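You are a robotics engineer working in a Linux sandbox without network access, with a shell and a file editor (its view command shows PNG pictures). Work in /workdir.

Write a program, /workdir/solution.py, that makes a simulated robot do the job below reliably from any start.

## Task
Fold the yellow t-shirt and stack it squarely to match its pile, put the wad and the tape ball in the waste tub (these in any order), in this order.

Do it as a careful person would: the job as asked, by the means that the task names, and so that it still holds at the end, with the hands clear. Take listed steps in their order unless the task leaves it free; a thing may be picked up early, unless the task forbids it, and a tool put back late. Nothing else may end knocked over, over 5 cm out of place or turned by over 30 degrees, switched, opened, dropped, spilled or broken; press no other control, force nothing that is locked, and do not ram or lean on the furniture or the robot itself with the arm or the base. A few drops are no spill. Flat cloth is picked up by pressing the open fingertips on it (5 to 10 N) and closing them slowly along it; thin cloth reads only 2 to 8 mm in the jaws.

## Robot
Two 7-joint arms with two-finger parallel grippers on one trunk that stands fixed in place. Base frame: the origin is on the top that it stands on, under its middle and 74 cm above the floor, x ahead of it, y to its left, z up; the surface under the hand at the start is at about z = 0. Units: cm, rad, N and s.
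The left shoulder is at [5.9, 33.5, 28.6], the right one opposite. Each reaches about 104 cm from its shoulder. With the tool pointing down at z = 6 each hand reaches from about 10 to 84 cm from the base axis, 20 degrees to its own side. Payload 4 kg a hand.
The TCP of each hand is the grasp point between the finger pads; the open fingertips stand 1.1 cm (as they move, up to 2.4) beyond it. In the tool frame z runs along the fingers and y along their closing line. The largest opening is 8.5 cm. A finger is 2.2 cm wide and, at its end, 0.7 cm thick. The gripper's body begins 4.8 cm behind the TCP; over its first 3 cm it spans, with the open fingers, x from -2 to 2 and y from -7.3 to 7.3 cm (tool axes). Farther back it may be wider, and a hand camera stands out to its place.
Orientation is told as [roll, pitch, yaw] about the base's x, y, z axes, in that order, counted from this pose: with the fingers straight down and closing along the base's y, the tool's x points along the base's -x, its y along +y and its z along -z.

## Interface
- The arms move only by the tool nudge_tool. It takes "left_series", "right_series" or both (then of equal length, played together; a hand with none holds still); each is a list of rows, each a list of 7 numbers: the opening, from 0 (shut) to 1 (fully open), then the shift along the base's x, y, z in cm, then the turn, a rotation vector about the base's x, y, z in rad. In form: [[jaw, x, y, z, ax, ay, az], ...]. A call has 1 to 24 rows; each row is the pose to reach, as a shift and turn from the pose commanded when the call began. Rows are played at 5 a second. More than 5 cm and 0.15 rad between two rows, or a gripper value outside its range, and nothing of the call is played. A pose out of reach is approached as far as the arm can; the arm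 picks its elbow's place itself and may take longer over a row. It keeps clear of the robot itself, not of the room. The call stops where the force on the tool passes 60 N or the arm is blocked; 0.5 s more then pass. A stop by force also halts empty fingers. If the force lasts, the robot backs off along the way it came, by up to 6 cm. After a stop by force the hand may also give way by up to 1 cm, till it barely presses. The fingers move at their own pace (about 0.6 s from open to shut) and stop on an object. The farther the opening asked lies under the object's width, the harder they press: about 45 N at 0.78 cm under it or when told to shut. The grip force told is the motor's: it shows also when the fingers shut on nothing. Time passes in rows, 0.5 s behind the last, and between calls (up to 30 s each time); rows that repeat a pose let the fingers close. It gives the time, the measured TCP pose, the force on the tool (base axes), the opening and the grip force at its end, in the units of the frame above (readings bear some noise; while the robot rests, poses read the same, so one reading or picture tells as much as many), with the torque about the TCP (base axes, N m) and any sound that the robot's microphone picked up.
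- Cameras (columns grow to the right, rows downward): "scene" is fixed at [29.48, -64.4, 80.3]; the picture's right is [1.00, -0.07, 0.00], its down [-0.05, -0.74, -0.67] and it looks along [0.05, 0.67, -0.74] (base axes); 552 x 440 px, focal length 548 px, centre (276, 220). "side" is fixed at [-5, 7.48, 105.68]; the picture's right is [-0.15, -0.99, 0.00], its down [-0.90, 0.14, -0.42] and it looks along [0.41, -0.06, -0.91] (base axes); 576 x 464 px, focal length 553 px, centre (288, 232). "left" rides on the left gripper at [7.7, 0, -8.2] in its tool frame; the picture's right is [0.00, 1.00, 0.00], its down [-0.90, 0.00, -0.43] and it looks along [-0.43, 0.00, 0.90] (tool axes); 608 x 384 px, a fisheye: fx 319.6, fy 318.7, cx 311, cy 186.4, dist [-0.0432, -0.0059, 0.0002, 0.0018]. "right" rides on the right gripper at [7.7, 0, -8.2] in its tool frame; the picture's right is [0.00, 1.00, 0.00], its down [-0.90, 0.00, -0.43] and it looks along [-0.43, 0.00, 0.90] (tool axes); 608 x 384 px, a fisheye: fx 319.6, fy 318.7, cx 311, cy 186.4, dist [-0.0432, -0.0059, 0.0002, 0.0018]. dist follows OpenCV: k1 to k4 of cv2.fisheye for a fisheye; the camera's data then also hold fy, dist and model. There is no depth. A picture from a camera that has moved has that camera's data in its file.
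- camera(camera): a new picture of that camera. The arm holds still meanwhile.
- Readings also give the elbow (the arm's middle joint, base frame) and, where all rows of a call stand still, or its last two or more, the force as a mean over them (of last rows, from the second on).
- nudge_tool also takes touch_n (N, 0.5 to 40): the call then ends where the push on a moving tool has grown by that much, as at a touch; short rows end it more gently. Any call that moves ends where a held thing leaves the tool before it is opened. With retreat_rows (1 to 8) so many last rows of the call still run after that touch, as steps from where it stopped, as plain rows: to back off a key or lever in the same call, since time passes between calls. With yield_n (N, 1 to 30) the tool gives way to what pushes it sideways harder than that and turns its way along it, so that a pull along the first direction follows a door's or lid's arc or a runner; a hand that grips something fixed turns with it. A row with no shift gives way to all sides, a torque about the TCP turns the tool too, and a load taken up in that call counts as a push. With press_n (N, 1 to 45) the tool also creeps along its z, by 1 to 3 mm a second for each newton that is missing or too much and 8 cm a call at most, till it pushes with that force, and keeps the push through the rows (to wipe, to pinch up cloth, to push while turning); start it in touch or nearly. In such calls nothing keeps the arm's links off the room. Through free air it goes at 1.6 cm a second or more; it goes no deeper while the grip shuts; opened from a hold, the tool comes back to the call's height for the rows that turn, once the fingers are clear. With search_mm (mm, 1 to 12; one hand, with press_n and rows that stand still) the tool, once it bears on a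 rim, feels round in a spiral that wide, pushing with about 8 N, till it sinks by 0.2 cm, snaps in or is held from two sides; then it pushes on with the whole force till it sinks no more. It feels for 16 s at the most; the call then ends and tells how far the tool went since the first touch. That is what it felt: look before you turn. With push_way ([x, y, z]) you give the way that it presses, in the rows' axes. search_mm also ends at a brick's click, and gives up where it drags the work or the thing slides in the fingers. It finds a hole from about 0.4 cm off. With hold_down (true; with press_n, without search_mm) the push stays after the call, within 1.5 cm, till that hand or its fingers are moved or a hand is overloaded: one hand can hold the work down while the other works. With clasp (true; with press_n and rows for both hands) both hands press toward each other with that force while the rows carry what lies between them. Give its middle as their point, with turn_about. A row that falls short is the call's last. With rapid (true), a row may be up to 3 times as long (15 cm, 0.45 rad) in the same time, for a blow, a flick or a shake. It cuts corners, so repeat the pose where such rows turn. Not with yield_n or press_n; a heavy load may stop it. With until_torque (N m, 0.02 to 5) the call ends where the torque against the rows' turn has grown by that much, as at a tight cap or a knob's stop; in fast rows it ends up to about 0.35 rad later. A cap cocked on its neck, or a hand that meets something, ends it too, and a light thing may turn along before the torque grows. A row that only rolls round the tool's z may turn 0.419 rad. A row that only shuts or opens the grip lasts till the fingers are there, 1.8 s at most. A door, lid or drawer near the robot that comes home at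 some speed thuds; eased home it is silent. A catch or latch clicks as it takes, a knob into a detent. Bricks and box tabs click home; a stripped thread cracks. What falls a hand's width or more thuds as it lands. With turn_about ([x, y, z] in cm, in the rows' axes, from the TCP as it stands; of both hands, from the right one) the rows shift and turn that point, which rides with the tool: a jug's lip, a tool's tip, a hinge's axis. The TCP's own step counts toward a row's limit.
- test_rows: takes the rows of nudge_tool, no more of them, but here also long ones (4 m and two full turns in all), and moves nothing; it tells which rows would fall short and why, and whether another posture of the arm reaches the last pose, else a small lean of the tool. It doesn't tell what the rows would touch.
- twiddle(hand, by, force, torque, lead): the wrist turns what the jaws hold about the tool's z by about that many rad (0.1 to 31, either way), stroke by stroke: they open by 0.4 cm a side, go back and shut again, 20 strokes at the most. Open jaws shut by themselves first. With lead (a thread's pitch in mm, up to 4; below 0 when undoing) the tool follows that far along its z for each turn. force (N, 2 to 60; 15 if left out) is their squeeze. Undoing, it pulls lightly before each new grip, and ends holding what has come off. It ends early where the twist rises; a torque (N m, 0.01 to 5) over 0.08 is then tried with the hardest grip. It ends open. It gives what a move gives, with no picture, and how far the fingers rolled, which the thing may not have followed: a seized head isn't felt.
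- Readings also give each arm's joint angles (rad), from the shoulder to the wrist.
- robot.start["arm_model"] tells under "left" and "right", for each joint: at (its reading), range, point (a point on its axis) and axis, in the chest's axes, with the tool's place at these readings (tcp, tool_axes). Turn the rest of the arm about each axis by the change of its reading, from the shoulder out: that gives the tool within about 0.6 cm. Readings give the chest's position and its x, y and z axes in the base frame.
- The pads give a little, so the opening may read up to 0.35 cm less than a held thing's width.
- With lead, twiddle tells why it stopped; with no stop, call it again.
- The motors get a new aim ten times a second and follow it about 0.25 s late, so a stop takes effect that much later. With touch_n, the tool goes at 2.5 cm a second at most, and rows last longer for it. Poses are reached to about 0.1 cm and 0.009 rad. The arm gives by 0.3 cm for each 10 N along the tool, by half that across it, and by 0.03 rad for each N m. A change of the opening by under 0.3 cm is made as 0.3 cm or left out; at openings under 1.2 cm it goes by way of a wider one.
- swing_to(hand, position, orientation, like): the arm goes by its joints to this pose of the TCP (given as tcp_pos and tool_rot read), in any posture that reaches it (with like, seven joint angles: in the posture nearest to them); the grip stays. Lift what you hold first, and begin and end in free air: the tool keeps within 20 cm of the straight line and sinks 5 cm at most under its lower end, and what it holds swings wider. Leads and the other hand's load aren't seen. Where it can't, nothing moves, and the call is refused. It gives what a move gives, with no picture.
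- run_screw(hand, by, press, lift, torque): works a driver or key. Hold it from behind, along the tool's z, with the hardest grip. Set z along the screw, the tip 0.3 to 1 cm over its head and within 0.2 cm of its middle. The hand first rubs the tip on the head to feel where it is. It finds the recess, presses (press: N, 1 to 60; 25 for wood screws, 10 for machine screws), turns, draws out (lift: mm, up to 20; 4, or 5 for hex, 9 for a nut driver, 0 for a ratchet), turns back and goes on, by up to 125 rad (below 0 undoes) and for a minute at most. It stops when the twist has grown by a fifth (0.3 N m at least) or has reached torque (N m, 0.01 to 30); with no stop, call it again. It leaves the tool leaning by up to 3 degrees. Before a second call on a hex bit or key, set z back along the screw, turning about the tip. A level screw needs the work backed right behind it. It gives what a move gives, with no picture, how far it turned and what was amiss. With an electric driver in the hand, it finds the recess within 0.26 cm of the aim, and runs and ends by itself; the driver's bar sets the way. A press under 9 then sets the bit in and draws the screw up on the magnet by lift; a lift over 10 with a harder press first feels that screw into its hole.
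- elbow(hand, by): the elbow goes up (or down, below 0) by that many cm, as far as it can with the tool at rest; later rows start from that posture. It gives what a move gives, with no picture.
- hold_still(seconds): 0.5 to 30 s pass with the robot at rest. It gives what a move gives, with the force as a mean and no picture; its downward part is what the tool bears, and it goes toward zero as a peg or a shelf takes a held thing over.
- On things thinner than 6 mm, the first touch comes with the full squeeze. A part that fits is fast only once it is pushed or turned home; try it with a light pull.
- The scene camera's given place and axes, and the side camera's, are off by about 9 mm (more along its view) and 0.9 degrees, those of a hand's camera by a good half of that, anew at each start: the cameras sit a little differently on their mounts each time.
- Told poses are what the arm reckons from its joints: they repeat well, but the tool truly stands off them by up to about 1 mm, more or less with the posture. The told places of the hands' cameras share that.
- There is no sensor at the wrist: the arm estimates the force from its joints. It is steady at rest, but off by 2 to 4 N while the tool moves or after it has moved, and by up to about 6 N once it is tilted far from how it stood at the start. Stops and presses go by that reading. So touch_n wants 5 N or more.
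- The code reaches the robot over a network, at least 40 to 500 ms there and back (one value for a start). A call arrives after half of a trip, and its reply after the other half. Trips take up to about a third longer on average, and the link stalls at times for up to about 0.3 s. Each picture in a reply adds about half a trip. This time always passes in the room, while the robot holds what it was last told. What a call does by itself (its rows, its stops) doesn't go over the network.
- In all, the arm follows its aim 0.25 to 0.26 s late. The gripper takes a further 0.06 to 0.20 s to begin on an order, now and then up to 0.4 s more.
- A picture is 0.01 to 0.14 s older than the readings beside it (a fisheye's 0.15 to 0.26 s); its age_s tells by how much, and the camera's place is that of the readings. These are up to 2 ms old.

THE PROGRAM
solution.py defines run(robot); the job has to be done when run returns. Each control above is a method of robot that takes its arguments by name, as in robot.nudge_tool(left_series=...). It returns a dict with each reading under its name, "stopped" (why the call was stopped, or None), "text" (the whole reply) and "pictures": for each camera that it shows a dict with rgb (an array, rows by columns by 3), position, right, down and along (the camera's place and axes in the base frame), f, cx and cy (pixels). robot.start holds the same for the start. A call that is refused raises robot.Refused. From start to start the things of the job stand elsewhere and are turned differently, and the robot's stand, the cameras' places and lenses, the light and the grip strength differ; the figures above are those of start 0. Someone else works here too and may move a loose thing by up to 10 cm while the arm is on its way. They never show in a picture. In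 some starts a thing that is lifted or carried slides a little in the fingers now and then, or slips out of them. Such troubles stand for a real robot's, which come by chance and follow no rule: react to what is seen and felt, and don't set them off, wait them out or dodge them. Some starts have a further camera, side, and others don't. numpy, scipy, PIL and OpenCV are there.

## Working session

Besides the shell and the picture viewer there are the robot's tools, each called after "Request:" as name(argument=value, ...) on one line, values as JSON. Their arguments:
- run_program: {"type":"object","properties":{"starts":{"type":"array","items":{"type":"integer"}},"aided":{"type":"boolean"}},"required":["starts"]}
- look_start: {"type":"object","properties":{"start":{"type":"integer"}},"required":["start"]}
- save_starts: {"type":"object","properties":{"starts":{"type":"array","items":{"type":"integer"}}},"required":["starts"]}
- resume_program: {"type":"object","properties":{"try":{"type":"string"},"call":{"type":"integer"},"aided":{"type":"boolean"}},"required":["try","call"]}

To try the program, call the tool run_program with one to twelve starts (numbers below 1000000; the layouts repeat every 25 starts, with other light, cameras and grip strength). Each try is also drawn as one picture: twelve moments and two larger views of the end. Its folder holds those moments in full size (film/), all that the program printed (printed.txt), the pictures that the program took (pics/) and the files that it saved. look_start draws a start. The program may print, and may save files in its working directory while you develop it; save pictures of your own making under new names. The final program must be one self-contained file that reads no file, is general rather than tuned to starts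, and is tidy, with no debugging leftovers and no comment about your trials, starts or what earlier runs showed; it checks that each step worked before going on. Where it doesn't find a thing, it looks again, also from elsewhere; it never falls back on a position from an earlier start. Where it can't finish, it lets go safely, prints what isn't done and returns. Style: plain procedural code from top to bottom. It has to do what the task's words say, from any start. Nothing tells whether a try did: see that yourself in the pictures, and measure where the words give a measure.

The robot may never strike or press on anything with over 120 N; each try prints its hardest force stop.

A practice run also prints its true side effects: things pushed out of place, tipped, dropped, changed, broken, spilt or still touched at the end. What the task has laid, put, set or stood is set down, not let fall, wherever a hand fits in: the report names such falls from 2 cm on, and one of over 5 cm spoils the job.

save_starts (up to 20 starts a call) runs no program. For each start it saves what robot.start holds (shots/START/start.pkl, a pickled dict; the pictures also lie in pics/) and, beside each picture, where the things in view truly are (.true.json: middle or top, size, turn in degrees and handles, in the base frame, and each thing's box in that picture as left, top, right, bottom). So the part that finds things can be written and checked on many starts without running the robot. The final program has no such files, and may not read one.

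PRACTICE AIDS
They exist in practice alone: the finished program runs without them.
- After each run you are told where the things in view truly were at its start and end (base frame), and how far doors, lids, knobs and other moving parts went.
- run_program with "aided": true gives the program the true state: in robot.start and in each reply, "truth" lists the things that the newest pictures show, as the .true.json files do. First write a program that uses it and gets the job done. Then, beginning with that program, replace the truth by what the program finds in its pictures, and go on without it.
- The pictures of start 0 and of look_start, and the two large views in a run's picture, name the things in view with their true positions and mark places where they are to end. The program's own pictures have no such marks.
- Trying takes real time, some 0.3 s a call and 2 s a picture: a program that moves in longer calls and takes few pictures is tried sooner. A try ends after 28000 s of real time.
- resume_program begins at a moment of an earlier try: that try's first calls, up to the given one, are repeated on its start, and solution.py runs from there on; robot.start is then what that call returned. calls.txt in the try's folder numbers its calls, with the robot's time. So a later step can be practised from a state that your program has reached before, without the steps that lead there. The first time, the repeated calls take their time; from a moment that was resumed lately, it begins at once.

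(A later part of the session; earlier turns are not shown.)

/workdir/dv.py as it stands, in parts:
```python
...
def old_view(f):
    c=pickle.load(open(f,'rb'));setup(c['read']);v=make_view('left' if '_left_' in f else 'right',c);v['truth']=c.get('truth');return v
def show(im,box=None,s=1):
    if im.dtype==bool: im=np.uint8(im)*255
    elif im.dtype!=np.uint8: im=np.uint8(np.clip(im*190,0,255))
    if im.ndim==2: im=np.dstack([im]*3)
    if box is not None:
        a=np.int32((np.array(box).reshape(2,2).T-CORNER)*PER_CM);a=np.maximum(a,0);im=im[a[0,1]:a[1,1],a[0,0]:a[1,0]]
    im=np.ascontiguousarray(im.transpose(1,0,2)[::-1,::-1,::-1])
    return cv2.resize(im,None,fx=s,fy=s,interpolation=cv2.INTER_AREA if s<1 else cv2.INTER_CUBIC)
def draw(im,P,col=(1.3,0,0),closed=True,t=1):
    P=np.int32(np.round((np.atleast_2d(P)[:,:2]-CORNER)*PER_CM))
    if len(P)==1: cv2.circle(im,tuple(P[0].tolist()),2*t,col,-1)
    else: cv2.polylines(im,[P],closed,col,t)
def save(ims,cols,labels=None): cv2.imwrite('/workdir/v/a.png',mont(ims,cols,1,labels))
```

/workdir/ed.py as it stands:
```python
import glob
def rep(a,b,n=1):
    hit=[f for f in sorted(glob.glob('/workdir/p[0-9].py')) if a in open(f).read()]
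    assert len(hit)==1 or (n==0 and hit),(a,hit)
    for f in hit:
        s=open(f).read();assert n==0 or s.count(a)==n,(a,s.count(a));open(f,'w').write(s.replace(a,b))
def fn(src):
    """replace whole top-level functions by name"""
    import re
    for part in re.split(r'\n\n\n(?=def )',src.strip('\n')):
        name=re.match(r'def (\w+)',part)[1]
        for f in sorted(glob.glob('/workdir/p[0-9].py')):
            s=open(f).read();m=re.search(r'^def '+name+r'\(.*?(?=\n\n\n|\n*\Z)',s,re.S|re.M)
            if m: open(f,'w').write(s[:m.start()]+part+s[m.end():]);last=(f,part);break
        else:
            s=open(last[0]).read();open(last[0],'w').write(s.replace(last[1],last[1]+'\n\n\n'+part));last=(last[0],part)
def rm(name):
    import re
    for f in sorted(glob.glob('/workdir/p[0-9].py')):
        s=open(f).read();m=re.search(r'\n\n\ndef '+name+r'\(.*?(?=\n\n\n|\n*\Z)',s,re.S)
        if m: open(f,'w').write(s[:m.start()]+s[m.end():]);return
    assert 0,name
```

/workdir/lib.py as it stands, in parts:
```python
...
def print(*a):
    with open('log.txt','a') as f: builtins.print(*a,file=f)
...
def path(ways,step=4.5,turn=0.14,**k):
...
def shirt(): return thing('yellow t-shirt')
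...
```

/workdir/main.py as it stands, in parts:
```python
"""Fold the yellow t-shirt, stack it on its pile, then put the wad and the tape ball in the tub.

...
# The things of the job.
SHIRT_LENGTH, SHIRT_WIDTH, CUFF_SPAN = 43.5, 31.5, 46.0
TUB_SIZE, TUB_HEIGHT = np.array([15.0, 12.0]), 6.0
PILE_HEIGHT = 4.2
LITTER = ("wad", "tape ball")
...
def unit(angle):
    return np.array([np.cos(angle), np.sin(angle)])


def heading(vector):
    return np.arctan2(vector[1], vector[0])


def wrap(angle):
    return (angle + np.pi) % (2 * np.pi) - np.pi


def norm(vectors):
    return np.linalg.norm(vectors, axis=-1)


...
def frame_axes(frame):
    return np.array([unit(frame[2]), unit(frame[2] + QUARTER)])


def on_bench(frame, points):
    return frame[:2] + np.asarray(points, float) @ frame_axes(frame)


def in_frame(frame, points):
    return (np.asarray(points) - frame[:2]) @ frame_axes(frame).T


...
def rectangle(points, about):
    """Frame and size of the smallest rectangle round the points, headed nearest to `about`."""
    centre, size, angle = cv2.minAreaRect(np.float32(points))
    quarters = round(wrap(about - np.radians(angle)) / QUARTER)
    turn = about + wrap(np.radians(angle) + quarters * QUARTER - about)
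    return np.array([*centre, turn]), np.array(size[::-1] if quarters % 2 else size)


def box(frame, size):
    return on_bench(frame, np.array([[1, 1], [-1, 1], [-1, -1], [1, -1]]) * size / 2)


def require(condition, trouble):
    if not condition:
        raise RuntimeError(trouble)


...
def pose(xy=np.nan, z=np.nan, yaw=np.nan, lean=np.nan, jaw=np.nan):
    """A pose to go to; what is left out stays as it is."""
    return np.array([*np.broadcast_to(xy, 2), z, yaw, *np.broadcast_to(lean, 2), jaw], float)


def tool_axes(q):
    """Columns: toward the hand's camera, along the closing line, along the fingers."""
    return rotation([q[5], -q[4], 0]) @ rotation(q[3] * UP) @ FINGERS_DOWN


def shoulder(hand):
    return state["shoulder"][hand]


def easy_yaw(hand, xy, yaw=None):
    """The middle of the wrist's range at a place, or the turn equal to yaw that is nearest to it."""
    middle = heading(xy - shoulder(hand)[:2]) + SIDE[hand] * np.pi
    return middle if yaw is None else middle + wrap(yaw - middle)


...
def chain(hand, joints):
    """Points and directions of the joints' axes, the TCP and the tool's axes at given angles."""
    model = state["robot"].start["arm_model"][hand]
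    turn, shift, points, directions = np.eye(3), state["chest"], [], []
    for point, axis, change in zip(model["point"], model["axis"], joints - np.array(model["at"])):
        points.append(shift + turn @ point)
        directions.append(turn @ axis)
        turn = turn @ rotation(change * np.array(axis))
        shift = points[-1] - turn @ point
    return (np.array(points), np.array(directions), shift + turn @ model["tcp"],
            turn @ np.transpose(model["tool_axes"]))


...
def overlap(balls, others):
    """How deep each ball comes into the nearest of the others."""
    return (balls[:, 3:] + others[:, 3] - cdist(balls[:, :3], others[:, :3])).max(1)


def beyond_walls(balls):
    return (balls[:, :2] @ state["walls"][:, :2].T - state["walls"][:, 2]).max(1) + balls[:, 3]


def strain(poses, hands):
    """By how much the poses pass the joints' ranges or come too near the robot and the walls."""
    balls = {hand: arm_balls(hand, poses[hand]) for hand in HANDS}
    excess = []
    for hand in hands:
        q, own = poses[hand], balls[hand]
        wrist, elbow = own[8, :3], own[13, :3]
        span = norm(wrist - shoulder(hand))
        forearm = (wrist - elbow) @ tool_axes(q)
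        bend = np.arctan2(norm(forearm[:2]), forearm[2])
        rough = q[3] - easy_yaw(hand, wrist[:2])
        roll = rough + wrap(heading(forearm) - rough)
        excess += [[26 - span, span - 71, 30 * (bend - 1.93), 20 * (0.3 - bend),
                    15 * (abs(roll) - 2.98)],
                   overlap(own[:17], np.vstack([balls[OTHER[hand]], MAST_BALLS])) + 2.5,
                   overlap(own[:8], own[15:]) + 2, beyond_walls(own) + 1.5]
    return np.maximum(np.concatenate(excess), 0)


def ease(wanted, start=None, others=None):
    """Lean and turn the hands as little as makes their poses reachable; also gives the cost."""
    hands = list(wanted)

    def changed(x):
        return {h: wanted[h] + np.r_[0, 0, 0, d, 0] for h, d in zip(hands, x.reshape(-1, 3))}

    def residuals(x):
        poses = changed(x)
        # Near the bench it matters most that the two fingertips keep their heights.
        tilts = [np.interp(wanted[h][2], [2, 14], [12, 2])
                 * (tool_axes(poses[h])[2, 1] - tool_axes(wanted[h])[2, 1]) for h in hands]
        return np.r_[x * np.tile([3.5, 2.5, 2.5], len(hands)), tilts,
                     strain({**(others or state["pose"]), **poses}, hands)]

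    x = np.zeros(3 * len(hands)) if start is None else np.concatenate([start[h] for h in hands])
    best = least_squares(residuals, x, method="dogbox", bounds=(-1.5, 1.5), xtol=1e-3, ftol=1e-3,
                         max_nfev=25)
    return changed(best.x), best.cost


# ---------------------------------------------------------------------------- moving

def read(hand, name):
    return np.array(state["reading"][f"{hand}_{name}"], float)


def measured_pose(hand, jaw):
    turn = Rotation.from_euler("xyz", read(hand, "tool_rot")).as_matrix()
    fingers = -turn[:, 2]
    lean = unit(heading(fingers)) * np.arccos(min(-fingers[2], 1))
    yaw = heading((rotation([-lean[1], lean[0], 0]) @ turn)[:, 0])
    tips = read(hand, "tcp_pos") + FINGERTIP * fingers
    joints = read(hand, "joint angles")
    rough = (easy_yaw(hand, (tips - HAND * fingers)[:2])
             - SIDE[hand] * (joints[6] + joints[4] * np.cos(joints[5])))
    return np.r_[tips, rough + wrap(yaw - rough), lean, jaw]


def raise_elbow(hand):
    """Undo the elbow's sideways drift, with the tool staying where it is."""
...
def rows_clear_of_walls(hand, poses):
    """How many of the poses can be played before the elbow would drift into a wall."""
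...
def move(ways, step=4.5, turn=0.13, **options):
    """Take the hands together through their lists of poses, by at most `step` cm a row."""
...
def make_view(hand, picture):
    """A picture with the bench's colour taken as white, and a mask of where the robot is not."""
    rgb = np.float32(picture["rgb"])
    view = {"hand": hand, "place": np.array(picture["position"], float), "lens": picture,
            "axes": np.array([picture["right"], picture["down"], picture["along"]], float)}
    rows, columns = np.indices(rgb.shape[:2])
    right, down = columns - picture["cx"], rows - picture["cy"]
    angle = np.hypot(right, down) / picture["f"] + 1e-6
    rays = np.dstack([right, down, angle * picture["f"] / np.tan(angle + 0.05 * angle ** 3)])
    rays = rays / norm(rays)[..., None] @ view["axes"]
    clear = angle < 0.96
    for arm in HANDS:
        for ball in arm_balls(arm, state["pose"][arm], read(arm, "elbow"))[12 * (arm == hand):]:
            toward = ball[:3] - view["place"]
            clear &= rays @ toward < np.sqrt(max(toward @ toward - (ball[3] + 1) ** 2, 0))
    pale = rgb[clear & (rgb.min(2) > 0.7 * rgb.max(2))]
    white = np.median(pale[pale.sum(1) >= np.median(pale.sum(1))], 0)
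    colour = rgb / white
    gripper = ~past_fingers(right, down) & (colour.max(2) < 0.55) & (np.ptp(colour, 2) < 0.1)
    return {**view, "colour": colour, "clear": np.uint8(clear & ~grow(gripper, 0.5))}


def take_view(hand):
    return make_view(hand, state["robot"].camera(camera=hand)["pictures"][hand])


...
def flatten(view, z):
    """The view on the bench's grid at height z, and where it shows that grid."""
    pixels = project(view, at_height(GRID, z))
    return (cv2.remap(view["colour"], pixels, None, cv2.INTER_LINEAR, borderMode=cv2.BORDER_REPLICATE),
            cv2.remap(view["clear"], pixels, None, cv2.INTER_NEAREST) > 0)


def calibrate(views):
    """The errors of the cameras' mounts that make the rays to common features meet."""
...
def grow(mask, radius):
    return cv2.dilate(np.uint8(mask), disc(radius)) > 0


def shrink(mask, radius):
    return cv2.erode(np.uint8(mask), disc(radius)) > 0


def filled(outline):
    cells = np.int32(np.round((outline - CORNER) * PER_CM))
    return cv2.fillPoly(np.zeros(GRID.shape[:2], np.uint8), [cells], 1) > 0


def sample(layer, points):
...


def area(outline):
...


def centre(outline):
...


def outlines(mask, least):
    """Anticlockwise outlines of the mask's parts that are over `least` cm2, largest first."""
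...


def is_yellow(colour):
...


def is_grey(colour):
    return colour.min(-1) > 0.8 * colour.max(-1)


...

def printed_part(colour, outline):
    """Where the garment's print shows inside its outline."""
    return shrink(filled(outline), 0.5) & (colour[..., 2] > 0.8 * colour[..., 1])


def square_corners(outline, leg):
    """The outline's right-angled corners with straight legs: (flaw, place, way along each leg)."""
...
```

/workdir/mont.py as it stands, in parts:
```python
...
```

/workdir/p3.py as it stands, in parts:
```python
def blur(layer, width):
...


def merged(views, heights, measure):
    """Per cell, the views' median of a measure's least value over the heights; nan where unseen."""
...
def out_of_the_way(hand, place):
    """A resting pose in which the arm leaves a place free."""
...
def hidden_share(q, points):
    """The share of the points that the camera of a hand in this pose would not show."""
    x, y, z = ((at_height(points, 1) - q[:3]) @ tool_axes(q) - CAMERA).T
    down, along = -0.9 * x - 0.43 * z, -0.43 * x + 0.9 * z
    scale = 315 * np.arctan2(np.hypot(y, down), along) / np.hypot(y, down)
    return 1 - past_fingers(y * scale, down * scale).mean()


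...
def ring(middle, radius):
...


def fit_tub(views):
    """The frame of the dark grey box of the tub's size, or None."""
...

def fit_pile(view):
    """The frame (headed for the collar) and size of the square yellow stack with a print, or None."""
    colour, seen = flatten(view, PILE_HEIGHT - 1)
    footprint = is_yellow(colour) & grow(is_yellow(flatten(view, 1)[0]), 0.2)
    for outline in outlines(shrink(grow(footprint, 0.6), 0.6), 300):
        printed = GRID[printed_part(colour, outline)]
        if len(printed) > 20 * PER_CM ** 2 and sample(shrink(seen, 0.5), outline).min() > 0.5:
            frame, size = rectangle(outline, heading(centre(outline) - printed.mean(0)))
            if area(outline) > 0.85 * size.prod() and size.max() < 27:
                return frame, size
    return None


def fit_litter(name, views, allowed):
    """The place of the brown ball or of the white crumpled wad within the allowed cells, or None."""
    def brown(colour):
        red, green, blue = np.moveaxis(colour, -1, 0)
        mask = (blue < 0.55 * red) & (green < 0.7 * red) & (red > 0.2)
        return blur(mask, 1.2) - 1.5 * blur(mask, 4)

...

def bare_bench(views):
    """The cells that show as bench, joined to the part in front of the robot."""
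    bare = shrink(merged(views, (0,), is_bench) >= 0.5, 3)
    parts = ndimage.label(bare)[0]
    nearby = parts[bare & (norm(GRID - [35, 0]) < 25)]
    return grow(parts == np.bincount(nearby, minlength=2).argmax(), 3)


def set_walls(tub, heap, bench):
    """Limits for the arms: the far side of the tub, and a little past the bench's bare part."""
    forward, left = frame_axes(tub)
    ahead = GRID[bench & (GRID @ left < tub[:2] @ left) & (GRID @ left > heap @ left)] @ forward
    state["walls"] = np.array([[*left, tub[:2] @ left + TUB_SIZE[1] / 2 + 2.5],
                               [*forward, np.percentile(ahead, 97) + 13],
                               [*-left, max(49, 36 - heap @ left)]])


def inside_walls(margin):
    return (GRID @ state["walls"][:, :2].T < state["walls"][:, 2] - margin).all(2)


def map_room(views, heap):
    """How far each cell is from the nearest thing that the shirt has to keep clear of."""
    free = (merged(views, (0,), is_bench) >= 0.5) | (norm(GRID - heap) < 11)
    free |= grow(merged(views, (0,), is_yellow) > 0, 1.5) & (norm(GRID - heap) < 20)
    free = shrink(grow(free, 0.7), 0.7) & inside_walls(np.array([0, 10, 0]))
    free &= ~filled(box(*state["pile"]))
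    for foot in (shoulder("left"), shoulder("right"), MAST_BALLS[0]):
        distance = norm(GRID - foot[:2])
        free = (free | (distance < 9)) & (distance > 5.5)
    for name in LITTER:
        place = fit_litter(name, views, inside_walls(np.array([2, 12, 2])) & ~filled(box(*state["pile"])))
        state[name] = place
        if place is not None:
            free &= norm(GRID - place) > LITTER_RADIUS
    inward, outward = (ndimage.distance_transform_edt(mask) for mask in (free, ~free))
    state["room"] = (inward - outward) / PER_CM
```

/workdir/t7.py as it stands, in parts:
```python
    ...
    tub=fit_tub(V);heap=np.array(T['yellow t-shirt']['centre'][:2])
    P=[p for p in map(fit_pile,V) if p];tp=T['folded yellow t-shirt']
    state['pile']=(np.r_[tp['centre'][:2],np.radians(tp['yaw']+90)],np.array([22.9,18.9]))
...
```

View /workdir/v/a.png

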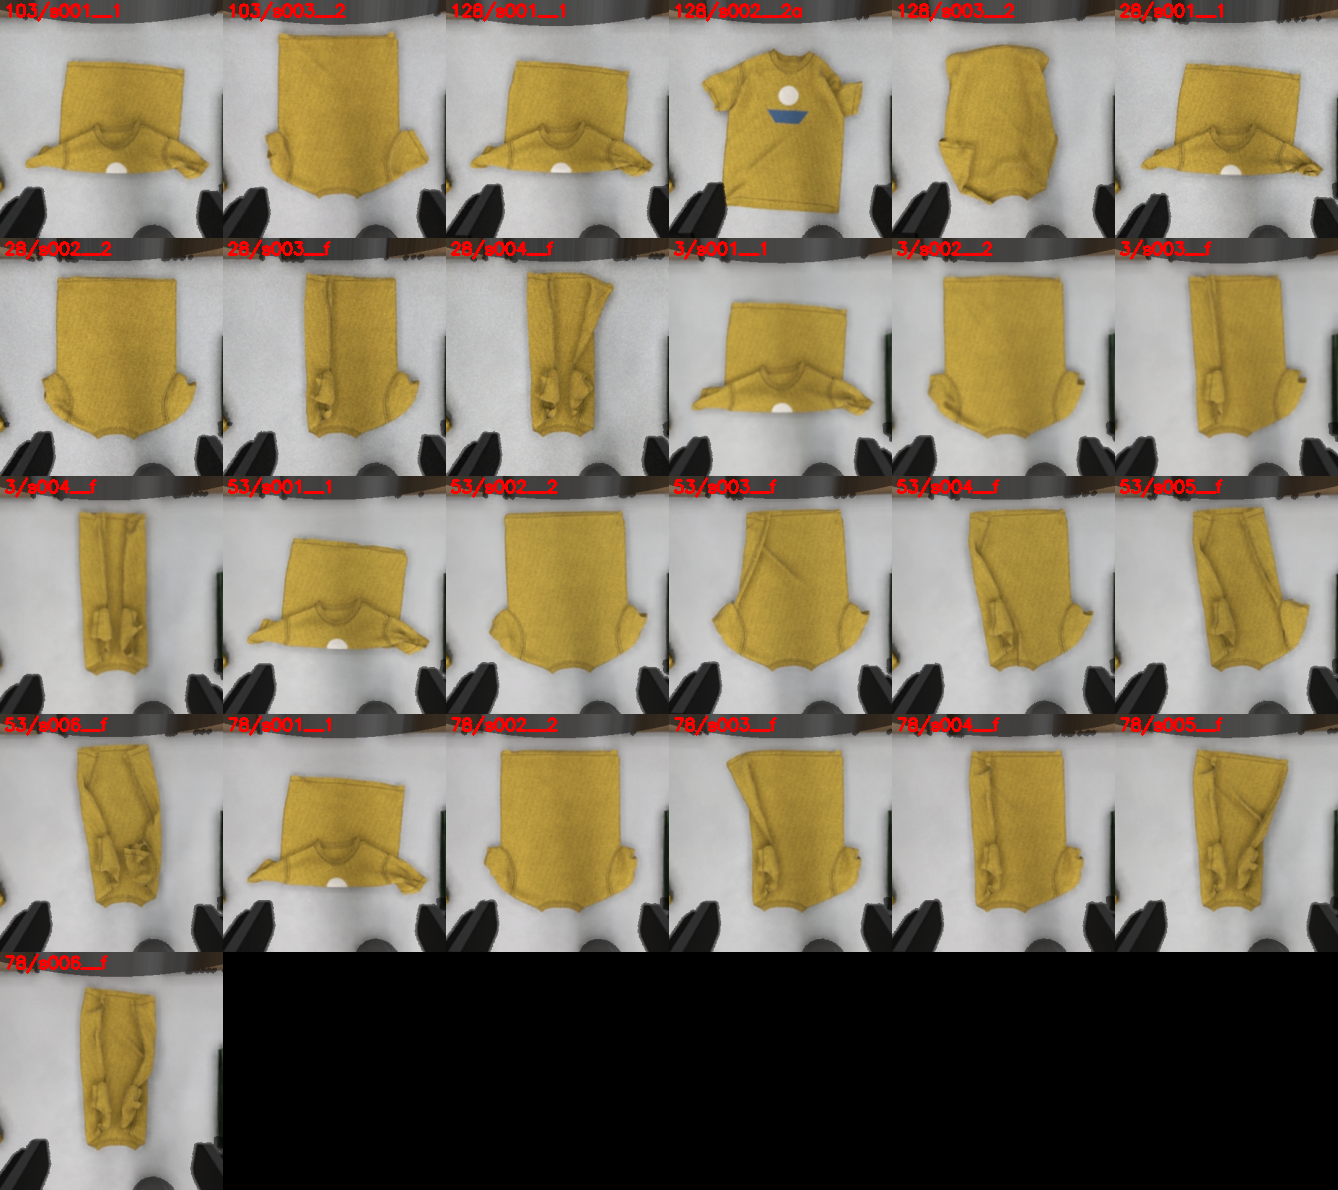

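```bash
cd /workdir && cat > t8.py <<'E'
from dv import *
ims=[];L=[]
for f in ['runs/016_start3/s001_right_h.pkl','runs/016_start3/s003_left_p.pkl','runs/016_start3/s005_left_p.pkl','runs/011_start128/s002_right_2a.pkl']+sorted(glob.glob('runs/010_start0/s00[35]*'))+sorted(glob.glob('runs/010_start13/s00[35]*')):
    v=old_view(f);z=0.3 if '_right' in f else 4.2;col,seen=flatten(v,z);col=col.copy();col[~seen]*=.5
    T={t['name']:t for t in v['truth'] if 'centre' in t and not(t['name'].startswith('folded') and t['centre'][2]<2)}
    c=np.array(T['yellow t-shirt' if z<1 else 'folded yellow t-shirt']['centre'][:2]) if '016_start3/s00' not in f or z<1 else np.array([30,21])
    if z>1 and 'folded yellow t-shirt' in T:
        tp=T['folded yellow t-shirt'];draw(col,box(np.r_[tp['centre'][:2],np.radians(tp['yaw']+90)],np.array([22.9,18.9])))
    ims.append(show(col,(c[0]-25,c[0]+25,c[1]-25,c[1]+25),1.1));L.append(f[5:-4].replace('right',''))
save(ims,4,L)
E
python t8.py
```

```text
(no output)
```

View /workdir/v/a.png

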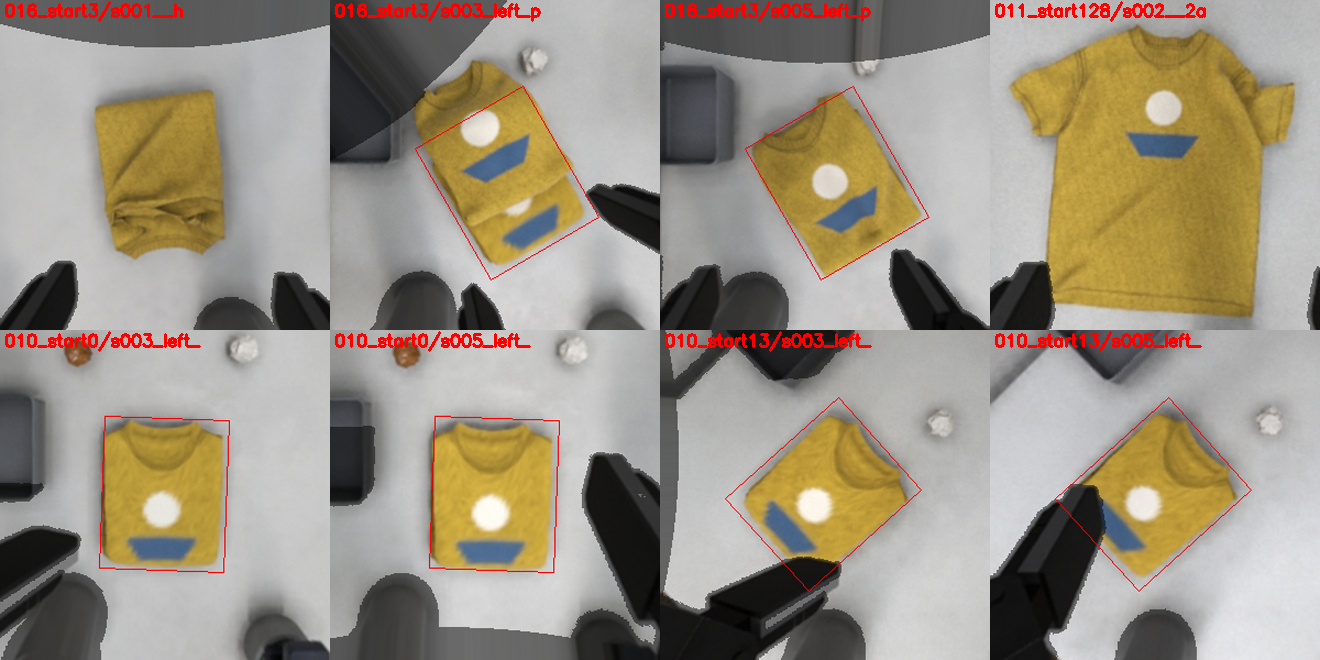

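```bash
cd /workdir && cat > e1.py <<'E'
from ed import *
rep('''SHIRT_LENGTH, SHIRT_WIDTH, CUFF_SPAN = 43.5, 31.5, 46.0
''','''SHIRT_LENGTH, SHIRT_WIDTH, CUFF_SPAN = 43.5, 31.5, 46.0
SLEEVE_LEVEL, PATCH_LEVEL = 10.0, 17.4
''')
rep('''overlap(own[:8], own[15:]) + 2, beyond_walls(own) + 1.5]''','''overlap(own[:8], own[15:]) + 2, beyond_walls(own) + 1.5,
                   own[1:8, 3] + 1.5 - own[1:8, 2]]''')
fn('''
def ease(wanted, start=None, others=None):
    """Lean and turn the hands as little as makes their poses reachable; also gives the cost."""
    hands = list(wanted)

    def changed(x):
        return {h: wanted[h] + np.r_[0, 0, 0, d, 0] for h, d in zip(hands, x.reshape(-1, 3))}

    def residuals(x):
        poses = changed(x)
        # Near the bench it matters most that the two fingertips keep their heights.
        tilts = [np.interp(wanted[h][2], [2, 14], [12, 2])
                 * (tool_axes(poses[h])[2, 1] - tool_axes(wanted[h])[2, 1]) for h in hands]
        return np.r_[x * np.tile([3.5, 2.5, 2.5], len(hands)), tilts,
                     strain({**(others or state["pose"]), **poses}, hands)]

    x = np.zeros(3 * len(hands)) if start is None else np.concatenate([start[h] for h in hands])
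    best = least_squares(residuals, x, method="dogbox", bounds=(-1.5, 1.5), xtol=1e-3, ftol=1e-3,
                         max_nfev=25)
    return changed(best.x), best.cost


def effort(ways, others=None):
    """How awkward it is for the hands to take the poses of their ways."""
    return sum(ease(dict(zip(ways, poses)), others=others)[1] for poses in zip(*ways.values()))


def joined(stations, period=np.pi):
    """Each hand's way through the stations, turned by as many periods as suits its wrist."""
    ways = {hand: np.array([poses[hand] for poses in stations]) for hand in stations[0]}
    for hand, way in ways.items():
        way[:, 3] = np.unwrap(way[:, 3])
        lacking = [easy_yaw(hand, q[:2]) - q[3] for q in way]
        way[:, 3] += period * round((max(lacking) + min(lacking)) / 2 / period)
    return ways


def abreast(frame, along, spacing, z, lean=0.0):
    """Shut hands on either side of the frame's axis; a spacing below 0 swaps their sides."""
    poses = {}
    for hand in HANDS:
        inward = frame[2] - np.sign(SIDE[hand] * spacing) * QUARTER
        place = on_bench(frame, [along, SIDE[hand] * spacing / 2])
        poses[hand] = pose(place, z, inward, lean * unit(inward), 0)
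    return poses


def play(steps, **options):
    """Send the poses in as few calls as may be; tells whether the last one was reached."""
    hands, start = list(steps[0]), dict(state["pose"])
    while steps:
        batch = list(itertools.takewhile(
            lambda step: all(norm((step[h] - start[h])[3:6]) < 2.5 for h in hands), steps[:24]))
        for hand in hands:
            if rows_clear_of_walls(hand, [step[hand] for step in batch]) < len(batch):
                raise_elbow(hand)
                batch = batch[:rows_clear_of_walls(hand, [step[hand] for step in batch])]
        require(batch, "an elbow has no room by the wall")
        series = {f"{h}_series": [row(start[h], step[h]).tolist() for step in batch] for h in hands}
        state["reading"] = state["robot"].nudge_tool(**series, **options)
        start, steps = batch[-1], steps[len(batch):]
        reached = {hand: measured_pose(hand, start[hand][6]) for hand in hands}
        state["pose"].update(reached)
        if state["reading"]["stopped"] or any(norm((reached[h] - start[h])[:3]) > 1.5 for h in hands):
            state["wanted"].update(reached)
            return False
    return True


def travel(goals):
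    """Bring the hands to their poses, passing above the things on the bench."""
    for _ in range(3):
        ways = {hand: [pose(z=max(state["pose"][hand][2], 14)), goal] for hand, goal in goals.items()}
        arrived = move(ways, step=7, turn=0.3, rapid=True)
        for hand in goals:
            raise_elbow(hand)
        if arrived:
            return
    require(False, "a hand cannot get to its place")


def past_fingers(right, down, jaw):
    """Whether pixels, counted from a hand picture's centre, see past the gripper."""
    between = (abs(right) < 84 - 0.1 * down) & (jaw > 8)
    fingers = (down > 42 - 1.5 * (8.5 - jaw)) & (abs(right) < 115 + 0.9 * down) & ~between
    return (np.hypot(right, down) < 295) & (abs(down) < 180) & ~fingers


def look_at(points, height, attempt=0, hands=HANDS, jaw=8.5):
    """A view of the points from above; every further attempt looks from somewhere else."""
    middle = (points.min(0) + points.max(0)) / 2
    over, height = middle + 4 * min(attempt, 2) * unit(2.4 * attempt), height + 4 * attempt
    choices = []
    for hand in hands:
        rest = {OTHER[hand]: out_of_the_way(OTHER[hand], middle)}
        for turn, back in itertools.product((0, -0.7, 0.7, -1.5, 1.5), (0, 0.22)):
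            yaw = easy_yaw(hand, over) + turn
            q = pose(over + back * height * unit(yaw), height, yaw, -(0.2 + back) * unit(yaw), jaw)
            q[:3] -= tool_axes(q) @ CAMERA
            eased, cost = ease({hand: q}, others=rest)
            slant = norm((q[:3] + tool_axes(eased[hand]) @ CAMERA)[:2] - over) / height
            cost += 20 * hidden_share(eased[hand], points) + 8 * slant ** 2 + 0.2 * abs(turn)
            choices.append((cost, hand, {hand: q, **rest}))
    _, hand, goals = min(choices, key=lambda choice: choice[0])
    travel(goals)
    return take_view(hand)
''')
rep("~past_fingers(right, down) & (colour","~past_fingers(right, down, state[\"pose\"][hand][6])\n    gripper &= (colour")
rep("past_fingers(y * scale, down * scale)","past_fingers(y * scale, down * scale, q[6])")
for n in ('fit_pile','bare_bench','set_walls','inside_walls','map_room'): rm(n)
E
python e1.py && cat >> p3.py <<'E'


def inside_walls(margin):
    return (GRID @ state["walls"][:, :2].T < state["walls"][:, 2] - margin).all(2)


def map_room(views, tub, heap):
    """Set the arms' limits, and how far each cell is from the nearest thing beside the shirt."""
    forward, left = frame_axes(tub)
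    bare = shrink(grow((merged(views, (0,), is_bench) >= 0.5) | grow(filled(heap), 3), 0.6), 0.6)
    feet = norm(GRID[:, :, None] - [shoulder("left")[:2], shoulder("right")[:2], [0, 0]]).min(2)
    bare = (bare | (feet < 9)) & (feet > 5.5)
    # Each ray runs ahead over the bench till it meets one of the things along the back.
    steps = np.arange(0, 50, 0.5)
    rays = centre(heap) + np.arange(0, 30)[:, None, None] * left + steps[:, None] * forward
    depth = np.median(steps[(sample(bare, rays) < 0.5).argmax(1)])
    state["walls"] = np.array([[*left, tub[:2] @ left + TUB_SIZE[1] / 2 + 2.5],
                               [*forward, centre(heap) @ forward + depth + 13],
                               [*-left, max(49, 36 - centre(heap) @ left)]])
    bare &= inside_walls([0, 12, 0])
    state["bench"] = shrink(grow(bare, 4), 5) & inside_walls([2, 14, 2]) & (feet > 9)
    for name in LITTER:
        state[name] = fit_litter(name, views, state["bench"])
        if state[name] is not None:
            bare &= norm(GRID - state[name]) > LITTER_RADIUS
    inward, outward = (ndimage.distance_transform_edt(mask) for mask in (bare, ~bare))
    state["room"] = (inward - outward) / PER_CM


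def take_stock(views):
    """Find the tub, the pile and the crumpled shirt in the views; tells whether all are there."""
    calibrate(views)
    tub = fit_tub(views)
    yellow = outlines(shrink(grow(merged(views, (2,), is_yellow) >= 0.5, 0.8), 0.8), 150)[:2]
    if tub is None or len(yellow) < 2:
        return False
    heap, pile = sorted(yellow, key=lambda outline: area(outline) / rectangle(outline, 0)[1].prod())
    state.update(tub=tub, shirt=heap, pile=rectangle(pile, 0))
    map_room(views, tub, heap)
    return True


def survey():
    """Look over the bench with both hands, from more places if something is missing."""
    views = [make_view(hand, state["robot"].start["pictures"][hand]) for hand in HANDS]
    places = [((46, 20), (36, -10), 0.5), ((44, 24), (36, -12), 1), ((34, 28), (30, -26), 1.15),
              ((52, 10), (50, -22), 0.85), ((28, 14), (24, -14), 1)]
    for count, (*points, half_turns) in enumerate(places):
        yaws = [SIDE[hand] * half_turns * np.pi for hand in HANDS]
        travel({hand: pose(xy, 40, yaw, -0.25 * unit(yaw), 8.5)
                for hand, xy, yaw in zip(HANDS, points, yaws)})
        views += [take_view(hand) for hand in HANDS]
        if count and take_stock(views):
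            return
    require(False, "the shirt, its pile or the tub is not to be seen")


def see_cloth(expected, z, without=None):
    """Colours and outline of the yellow cloth near where it is expected, seen whole from above."""
    for attempt in range(5):
        reach = norm(expected - centre(expected)).max()
        margin = centre(expected) + (1 + 3 / reach) * (expected - centre(expected))
        colour, seen = flatten(look_at(margin, np.clip(30 + reach, 42, 56), attempt), z)
        cloth = shrink(grow(is_yellow(colour), 0.4), 0.4)
        found = outlines(cloth if without is None else cloth & ~grow(filled(without), 1.5), 100)
        if found:
            expected = min(found, key=lambda outline: norm(centre(outline) - centre(margin)))
            if sample(shrink(seen, 0.5), expected).mean() > 0.995 - 0.02 * attempt:
                return colour, expected
    return require(False, "the cloth is not to be seen")


def see_shirt(z=0.3):
    colour, state["shirt"] = see_cloth(state["shirt"], z, without=box(*state["pile"]))
    return colour, state["shirt"]


def see_pile():
    """The pile's frame, headed for its collar (away from the print), and its size."""
    colour, outline = see_cloth(box(*state["pile"]), PILE_HEIGHT - 1)
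    patches = blue_patches(colour, outline)
    require(patches, "the pile's print is not to be seen")
    state["pile"] = rectangle(outline, heading(centre(outline) - centre(patches[0])))
    return state["pile"]


def see_tub(jaw=8.5):
    """The tub's frame and the view that shows it."""
    for attempt in range(4):
        view = look_at(box(state["tub"], TUB_SIZE + 6), 36, attempt, ["left"], jaw)
        tub = fit_tub([view])
        if tub is not None and norm(tub[:2] - state["tub"][:2]) < 15:
            state["tub"] = tub
            return tub, view
    return require(False, "the tub is not to be seen")


def see_litter(name):
    """Look where the thing was last seen, then all over the bench."""
    places = [] if state[name] is None else [state[name]] * 2
    places += list(on_bench(state["tub"], [[12, -12], [12, -38], [-10, -12], [0, -60]]))
    for attempt, place in enumerate(places):
        view = look_at(ring(place, 12), 38, min(attempt, 1))
        state[name] = fit_litter(name, [view], state["bench"] & (norm(GRID - place) < 25))
        if state[name] is not None:
            return state[name]
    return require(False, f"the {name} is not to be seen")
E
python - <<'E'
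import sys;sys.path.insert(0,'/workdir')
from ed import *
rep('''def printed_part(colour, outline):
    """Where the garment's print shows inside its outline."""
    return shrink(filled(outline), 0.5) & (colour[..., 2] > 0.8 * colour[..., 1])''','''def blue_patches(colour, outline):
    """Outlines of the blue part of the print, which is on the front of a shirt."""
    return outlines(filled(outline) & (colour[..., 2] > 1.25 * colour[..., 0]), 12)''')
E
cat > p4.py <<'E'


# ---------------------------------------------------------------------------- handling cloth

def holding(hands, least=0.08):
    return all(read(hand, "width") > least for hand in hands)


def hover(grips, jaw):
    """Bring the open hands over their grips; gives these raised by what a leaning fingertip needs."""
    travel({hand: pose(q[:2], 14, q[3], q[4:6], jaw) for hand, q in grips.items()})
    return {hand: grips[hand] + pose(0, abs(tool_axes(q)[2, 0]), 0, 0, 0)
            for hand, q in ease(grips)[0].items()}


def let_go(hands, away=0):
    """Open the fingers a little and draw them off the cloth."""
    now = state["wanted"]
    move({hand: [pose(jaw=3), pose(now[hand][:2] + away, now[hand][2] + 2), pose(z=now[hand][2] + 10)]
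          for hand in hands})


def pinch(ways):
    """Pinch up flat cloth at the start of each way; tells whether every hand has some."""
    grips = hover({hand: way[0] for hand, way in ways.items()}, 3)
    move({hand: [q + pose(0, z, 0, 0, 3) for z in (3, 0.6)] for hand, q in grips.items()})
    play([{hand: np.r_[state["pose"][hand][:6], jaw] for hand in grips} for jaw in (3, 3, 3, 3, 1.5, 0)],
         press_n=7, push_way=[0, 0, -1])
    if holding(grips):
        return True
    let_go(grips)
    return False


def scoop(edges, out, depth, thickness, tilt):
    """One finger holds a folded edge down while the other sweeps under all of its layers."""
    sweep = []
    for jaw in [*np.arange(depth + 1.2, 1.3, -0.5), 0, 0, 0]:
        half = max(jaw, 1) / 2
        drawn_back = 5.7 - np.sqrt(5.7 ** 2 - (half - 0.6) ** 2)
        z = max((half + 0.7) * np.sin(tilt) + 0.05, thickness - half * np.sin(tilt)) - drawn_back
        sweep.append(pose((half * np.cos(tilt) - depth) * out, z, 0, -tilt * out, jaw))
    sweep = [sweep[0] + pose(0, z, 0, 0, 0) for z in (5, 1)] + sweep
    move({hand: q + sweep for hand, q in hover(edges, depth + 1.2).items()})
    if holding(edges, 0.7 * thickness):
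        return True
    let_go(edges, 2 * out)
    return False


def carry(ways, away=0):
    """Take held cloth to the end of the ways and let go; tells whether it was held all the way."""
    held = move({hand: way[1:] for hand, way in ways.items()}, step=3)
    if not held:
        move({hand: way[-1:] for hand, way in ways.items()}, step=3)
    held = held and holding(ways)
    let_go(ways, away)
    return held


# ---------------------------------------------------------------------------- spreading

def mirrored(points):
    return np.vstack([points, np.array(points)[::-1] * [1, -1]])


def best_place(footprint, stations):
    """The frame in which the footprint has most room and the hands take the stations most easily."""
    rim = np.concatenate(np.linspace(footprint, np.roll(footprint, 1, 0), 4, endpoint=False))
    rim = np.vstack([rim, (rim + rim.mean(0)) / 2])
    origins = GRID[::6, ::6].reshape(-1, 1, 2)
    choices = []
    for turned in np.radians(np.arange(-180, 180, 7.5))[:, None] * UP:
        room = sample(state["room"], origins + on_bench(turned, rim))
        cost = (np.maximum(1.5 - room, 0) ** 2).sum(1) - np.minimum(room, 5).mean(1)
        # A rough measure of the reach picks one origin for each heading.
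        rough = cost.copy()
        for hand, way in joined([abreast(turned, *station) for station in stations]).items():
            own, other = (norm(origins + way[:, :2] - shoulder(h)[:2]) for h in (hand, OTHER[hand]))
            mast = norm(origins + way[:, :2])
            rough += 0.02 * (np.maximum([28 - own, own - 68, 22 - other, 18 - mast], 0) ** 2).sum((0, 2))
        best = rough.argmin()
        choices.append((rough[best], cost[best], turned + np.r_[origins[best, 0], 0]))
    choices = sorted(choices, key=lambda choice: choice[0])[:16]
    totals = [cost + effort(joined([abreast(frame, *station) for station in stations], 2 * np.pi))
              for _, cost, frame in choices]
    return choices[np.argmin(totals)][2]


def find_hem(outline):
    """The shirt's frame as told by two square corners with the straight hem between them, or None."""
    hems = []
    for right, left in itertools.permutations(square_corners(outline, 7), 2):
        span = left[1] - right[1]
        frame = np.r_[(left[1] + right[1]) / 2, heading(span) - QUARTER]
        askew = norm(right[2][0] - span / norm(span)) + norm(left[2][1] + span / norm(span))
        if abs(norm(span) - SHIRT_WIDTH + 1) < 3 and askew < 0.7:
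            frame[:2] = on_bench(frame, [-SHIRT_LENGTH, 0])
            hems.append((right[0] + left[0] + askew, frame, norm(span)))
    return min([(2, None, None)] + hems, key=lambda hem: hem[0])[1:]


def shirt_axis(hem, outline):
    """The frame that runs from the middle of the collar to the middle of the hem."""
    points = in_frame(hem, outline)
    top = points[points[:, 0] < points[:, 0].min() + 3]
    collar = on_bench(hem, [top[:, 0].min(), (top[:, 1].min() + top[:, 1].max()) / 2])
    end = on_bench(hem, [SHIRT_LENGTH, 0])
    return np.r_[end - SHIRT_LENGTH * unit(heading(end - collar)), heading(end - collar)]


def half_width(frame, outline, side, top, bottom):
    """How far the cloth reaches to one side between two levels."""
    level, across = in_frame(frame, outline).T
    return (side * across[(level > top) & (level < bottom)]).max(initial=0)


def lies_flat(hem, outline):
    frame = shirt_axis(hem, outline)
    widths = np.array([[half_width(frame, outline, side, level - 1, level + 1) for side in (1, -1)]
                       for level in (SLEEVE_LEVEL, 24, 30, 36, 41)]) - SHIRT_WIDTH / 2
    return (abs(in_frame(frame, outline)[:, 0].min()) < 1.8 and abs(wrap(frame[2] - hem[2])) < 0.08
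            and widths[0].min() > 0 and abs(widths[1:]).max() < 1.5)


def shake_out(outline):
    """Lift a crumpled shirt by two corners far apart and draw it out so that its hem shows."""
    corners = square_corners(outline, 3)
    pairs = [(one[0] + two[0] - 0.02 * min(norm(one[1] - two[1]), 25), one, two)
             for one, two in itertools.combinations(corners, 2) if norm(one[1] - two[1]) > 16]
    require(pairs, "the shirt shows no corners")
    right, left = sorted((place + 1.3 * legs.sum(0) for _, place, legs in min(pairs, key=lambda p: p[0])[1:]),
                         key=lambda point: point[1])
    now = np.r_[(left + right) / 2, heading(left - right) - QUARTER]
    stations = [(33, CUFF_SPAN, 40), (40, CUFF_SPAN, 36), (40, CUFF_SPAN, 29), (24, CUFF_SPAN - 2, 15),
                (15, 34, 4), (13, 32, 1.5)]
    footprint = mirrored([[11, 19], [20, 19], [42, 17]])
    frame = best_place(footprint, stations[2::3] + [(35, 28, 0)])
    ways = joined([abreast(now, 0, norm(left - right) + more, z) for more, z in ((0, 0), (6, 20))]
                  + [abreast(frame, *station) for station in stations])
    if pinch(ways):
        carry(ways)
        state["shirt"] = on_bench(frame, footprint)


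def lay_by_hem(hem, width):
    """Lift the shirt by the corners of its hem and lay it down, collar first."""
    footprint = mirrored([[0, 6], [4, 13], [13, 20], [19, 16], [SHIRT_LENGTH + 3, 16]])
    frame = best_place(footprint, [(1, 28, 44), (42, 28, 1), (42.5, 13, 0, 0.15), (7, 13, 3.5, 0.15)])
    stations = [(1, 28, 46), (1, 28, 42), (37, 28, 5), (42, 28, 1)]
    halfway = np.r_[(on_bench(hem, [24, 0]) + frame[:2]) / 2, hem[2] + wrap(frame[2] - hem[2]) / 2]
    ways = joined([abreast(hem, SHIRT_LENGTH - 1, width - 3, 0), abreast(hem, 32, 28, 24),
                   abreast(halfway, 0, 28, 46)] + [abreast(frame, *station) for station in stations])
    if pinch(ways):
        carry(ways)
        state["shirt"] = on_bench(frame, footprint)


def spread_shirt():
    """Get the shirt to lie flat with its back up; gives its frame."""
    for _ in range(8):
        colour, outline = see_shirt()
        hem, width = find_hem(outline)
        if hem is None:
            shake_out(outline)
        elif lies_flat(hem, outline) and not blue_patches(colour, outline):
            return shirt_axis(hem, outline)
        else:
            lay_by_hem(hem, width)
    return require(False, "the shirt does not come to lie flat")


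# ---------------------------------------------------------------------------- folding

def folding_ways(frame, side, line, points):
    """The easiest ways for the hands to turn these points of one side over a line along the shirt."""
    choices = []
    for hands in itertools.permutations(HANDS, len(points)):
        stations = [{hand: pose(on_bench(frame, [level, side * (line + (out - line) * np.cos(angle))]),
                                0.8 * (out - line) * np.sin(angle) + np.sqrt(angle / np.pi), frame[2], 0, 0)
                     for hand, (level, out) in zip(hands, points)} for angle in np.linspace(0, np.pi, 7)]
        choices.append((effort(joined(stations[::6])), joined(stations)))
    return min(choices, key=lambda choice: choice[0])[1]


def fold_sides(frame):
    """Fold both sides in to the pile's width; tells whether a straight strip is left."""
    half = state["pile"][1].min() / 2
    for side in (1, -1):
        for _ in range(3):
            sleeve = half_width(frame, state["shirt"], side, SLEEVE_LEVEL - 1, SLEEVE_LEVEL)
            hem = half_width(frame, state["shirt"], side, SHIRT_LENGTH - 3, SHIRT_LENGTH - 1)
            ways = folding_ways(frame, side, half + 0.6,
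                                [(SLEEVE_LEVEL, min(sleeve - 1.5, 17)), (SHIRT_LENGTH - 2, hem - 1.15)])
            if pinch(ways):
                carry(ways)
                break
            see_shirt()
        if half_width(frame, see_shirt()[1], side, 0, SHIRT_LENGTH) > half + 1.5:
            return False
    return True


def fold_hem_up(frame):
    """Fold the strip over to the pile's length; gives the packet's frame, or None if it is not neat."""
    size = np.sort(state["pile"][1])[::-1]
    for _ in range(3):
        strip, (length, width) = rectangle(state["shirt"], frame[2])
        start, end = length / 2 - 0.9, 2 * size[0] + 4.8 - 1.5 * length
        arc = [(0, 0), (0.13, 7), (0.31, 13), (0.52, 17), (0.72, 13.5), (0.9, 8), (1, 3.5)]
        ways = joined([abreast(strip, start + share * (end - start), width - 5.6, z, 0.2)
                       for share, z in arc], 2 * np.pi)
        if pinch(ways):
            carry(ways)
            state["shirt"] = box(np.r_[on_bench(strip, [(size[0] - length) / 2, 0]), strip[2]], size)
            break
        see_shirt()
    outline = see_shirt(0.8)[1]
    packet, folded = rectangle(outline, frame[2])
    return packet if abs(folded - size).max() < 2.2 and area(outline) > 0.85 * folded.prod() else None


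# ---------------------------------------------------------------------------- stacking

def turn_onto_pile(packet):
    """Lift the packet by its fold and lay it face up, a little too far up the pile."""
    pile, size = see_pile()
    for _ in range(3):
        packet, (length, width) = rectangle(see_shirt(0.8)[1], packet[2])
        spacing = width - 4.6
        descent = [(0, 29), (0, 22), (-3.5, 20), (-9.5, 16), (-15.5, 11), (-20, 5.5)]
        lifted = np.r_[on_bench(packet, [length / 2 - 16, 0]), packet[2]]
        choices = []
        for overhang in (5, 7, 9):
            over = np.r_[on_bench(pile, [size[0] / 2 + overhang, 0]), packet[2] + wrap(pile[2] - packet[2])]
            stations = [(lifted, 16, 0), (lifted, 10, 12), (lifted, 2, 21)]
            stations += [(frame, 0, 29) for frame in np.linspace(lifted, over, 5)[:-1]]
            stations += [(over, along, z) for along, z in descent]
            ways = joined([abreast(frame, along, spacing, z, 0.15) for frame, along, z in stations], 2 * np.pi)
            choices.append((effort({h: way[-1:] for h, way in ways.items()}) + 0.3 * overhang, ways))
        ways = min(choices, key=lambda choice: choice[0])[1]
        if scoop({hand: way[0] for hand, way in ways.items()}, unit(packet[2]), 3.2, 0.8, 0.35):
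            return length if carry(ways, -2 * unit(pile[2])) else None
    return None


def draw_square(length):
    """Draw the packet by its fold till it covers the pile; tells whether it does."""
    pile, size = state["pile"]
    for _ in range(5):
        colour, outline = see_cloth(box(pile, size + 6), PILE_HEIGHT + 0.8)
        patches = blue_patches(colour, outline)
        if not patches:
            return False
        patch = rectangle(max(patches, key=lambda p: in_frame(pile, centre(p))[0]), pile[2])[0]
        collar, fold = on_bench(patch, [[PATCH_LEVEL, 0], [PATCH_LEVEL - length, 0]])
        goals = on_bench(pile, [[length / 2, 0], [-length / 2, 0]])
        if norm(goals - [collar, fold]).max() < 1.2:
            return (abs(in_frame(pile, outline)) - size / 2).max() < 1.5
        out = -unit(patch[2])
        choices = []
        for hand in HANDS:
            rest = {OTHER[hand]: out_of_the_way(OTHER[hand], fold)}
            stations = [(fold, 0.2), (fold - 1.5 * out, 1.6), (goals[1] - 1.8 * out, 1.6), (goals[1] - 1.8 * out, 1.1)]
            ways = joined([{hand: pose(xy, PILE_HEIGHT + z, patch[2] + QUARTER, -0.25 * out * (z > 1), 0)}
                           for xy, z in stations])
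            choices.append((effort(ways, rest), ways, rest))
        _, ways, rest = min(choices, key=lambda choice: choice[0])
        travel(rest)
        if scoop({hand: way[0] for hand, way in ways.items()}, out, 2.8, 0.4, 0.25):
            carry(ways, 2 * out)
    return False


def fold_and_stack():
    for _ in range(4):
        frame = spread_shirt()
        packet = fold_hem_up(frame) if fold_sides(frame) else None
        length = None if packet is None else turn_onto_pile(packet)
        if length is not None and draw_square(length):
            return
    require(False, "the shirt does not come out neat")


# ---------------------------------------------------------------------------- litter

def lies_in_tub(name):
    tub, view = see_tub()
    colour = flatten(view, 2)[0]
    shows = is_grey(colour) & (colour.mean(2) > 0.55) if name == "wad" else is_brown(colour)
    return bool(outlines(shows & filled(box(tub, TUB_SIZE - 1.5)), 5))


def pick_up(name):
    """Grip the thing with the left hand and lift it; tells whether it is held."""
    place = see_litter(name)
    forward = state["walls"][1, :2]
    yaw = easy_yaw("left", place, heading(-forward))
    for _ in range(3):
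        # The lean keeps the hand's camera off the things along the back of the bench.
        travel({"left": pose(place - 5 * forward, 14, yaw, 0.3 * forward, 8.5),
                "right": out_of_the_way("right", place)})
        before = place
        place = fit_litter(name, [take_view("left")], state["bench"] & (norm(GRID - before) < 14))
        if place is None:
            return False
        state[name] = place
        if norm(place - before) < 2:
            break
    if move({"left": [pose(place - 1.2 * forward, 5.5)]}) and move({"left": [pose(place + 0.3 * forward, 0.7)]}, touch_n=8):
        move({"left": [pose(jaw=0)] * 3})
    move({"left": [pose(z=14)]}, step=3)
    return holding(["left"], 1.5)


def put_in_tub(name):
    """Set the thing down on the tub's floor, in its own half."""
    for _ in range(6):
        if pick_up(name):
            tub = see_tub(jaw=0)[0]
            place = on_bench(tub, [3.2 if name == "wad" else -3.2, 0])
            travel({"left": pose(place, 14, easy_yaw("left", place, tub[2] + np.pi), 0, 0)})
            if holding(["left"], 1.5) and move({"left": [pose(z=7.5)]}):
                move({"left": [pose(z=1.2)]}, touch_n=8)
                move({"left": [pose(jaw=2 * LITTER_RADIUS + 0.9)] * 3 + [pose(z=14)]}, step=2)
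            if lies_in_tub(name):
                return
    require(False, f"the {name} does not get into the tub")


# ---------------------------------------------------------------------------- the job

def begin(robot):
    state.update(robot=robot, reading=robot.start, chest=np.array(robot.start["chest position"]),
                 mount={hand: np.zeros(6) for hand in HANDS}, walls=np.array([[0, 1, 46], [0, -1, 50]]))
    state["shoulder"] = {hand: state["chest"] + robot.start["arm_model"][hand]["point"][1] for hand in HANDS}
    state["pose"] = {hand: measured_pose(hand, read(hand, "width")) for hand in HANDS}
    state["wanted"] = dict(state["pose"])


def run(robot):
    begin(robot)
    survey()
    fold_and_stack()
    for name in LITTER:
        put_in_tub(name)
E
python - <<'E'
import sys;sys.path.insert(0,'/workdir')
from ed import *
rep('''        red, green, blue = np.moveaxis(colour, -1, 0)
        mask = (blue < 0.55 * red) & (green < 0.7 * red) & (red > 0.2)
        return blur(mask, 1.2) - 1.5 * blur(mask, 4)''','''        return blur(is_brown(colour), 1.2) - 1.5 * blur(is_brown(colour), 4)''')
rep('''def is_grey(''','''def is_brown(colour):
    red, green, blue = np.moveaxis(colour, -1, 0)
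    return (blue < 0.55 * red) & (green < 0.7 * red) & (red > 0.2)


def is_grey(''')
import pickle
s=pickle.load(open('shots/0/start.pkl','rb'));print([k for k in s]);print(s['arm_model']['left'])
E
```

```text
['stopped', 'text', 'time_s', 'left_tcp_pos', 'left_tool_rot', 'left_contact_force', 'left_torque', 'left_width', 'left_grasp_force', 'left_joint angles', 'left_elbow', 'right_tcp_pos', 'right_tool_rot', 'right_contact_force', 'right_torque', 'right_width', 'right_grasp_force', 'right_joint angles', 'right_elbow', 'chest position', 'chest axes', 'pictures', 'arm_model']
{'at': [-0.18117, 0.21799, -0.6072, 1.74638, 0.13387, 1.21562, 2.67786], 'range': [[-3.05433, 3.05433], [-2.19911, 2.19911], [-3.05433, 3.05433], [0.03491, 2.53073], [-3.05433, 3.05433], [-2.04204, 2.04204], [-3.05433, 3.05433]], 'point': [[6.0, 33.0, -12.83], [5.9, 33.53, 0.0], [10.26, 34.98, 20.54], [14.48, 35.22, 41.16], [31.75, 25.94, 34.04], [40.65, 21.5, 30.38], [40.69, 21.5, 13.64]], 'axis': [[0.0, 0.0, -1.0], [-0.1801, 0.9836, 0.0], [0.2127, 0.039, 0.9763], [0.4001, 0.9081, -0.1234], [0.8406, -0.4173, -0.3454], [0.4453, 0.8954, 0.0019], [0.0032, 0.0006, -1.0]], 'slides': [False, False, False, False, False, False, False], 'tcp': [40.74, 21.51, -0.57], 'tool_axes': [[-1.0, -0.0022, -0.0032], [-0.0022, 1.0, 0.0006], [0.0032, 0.0006, -1.0]]}
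```

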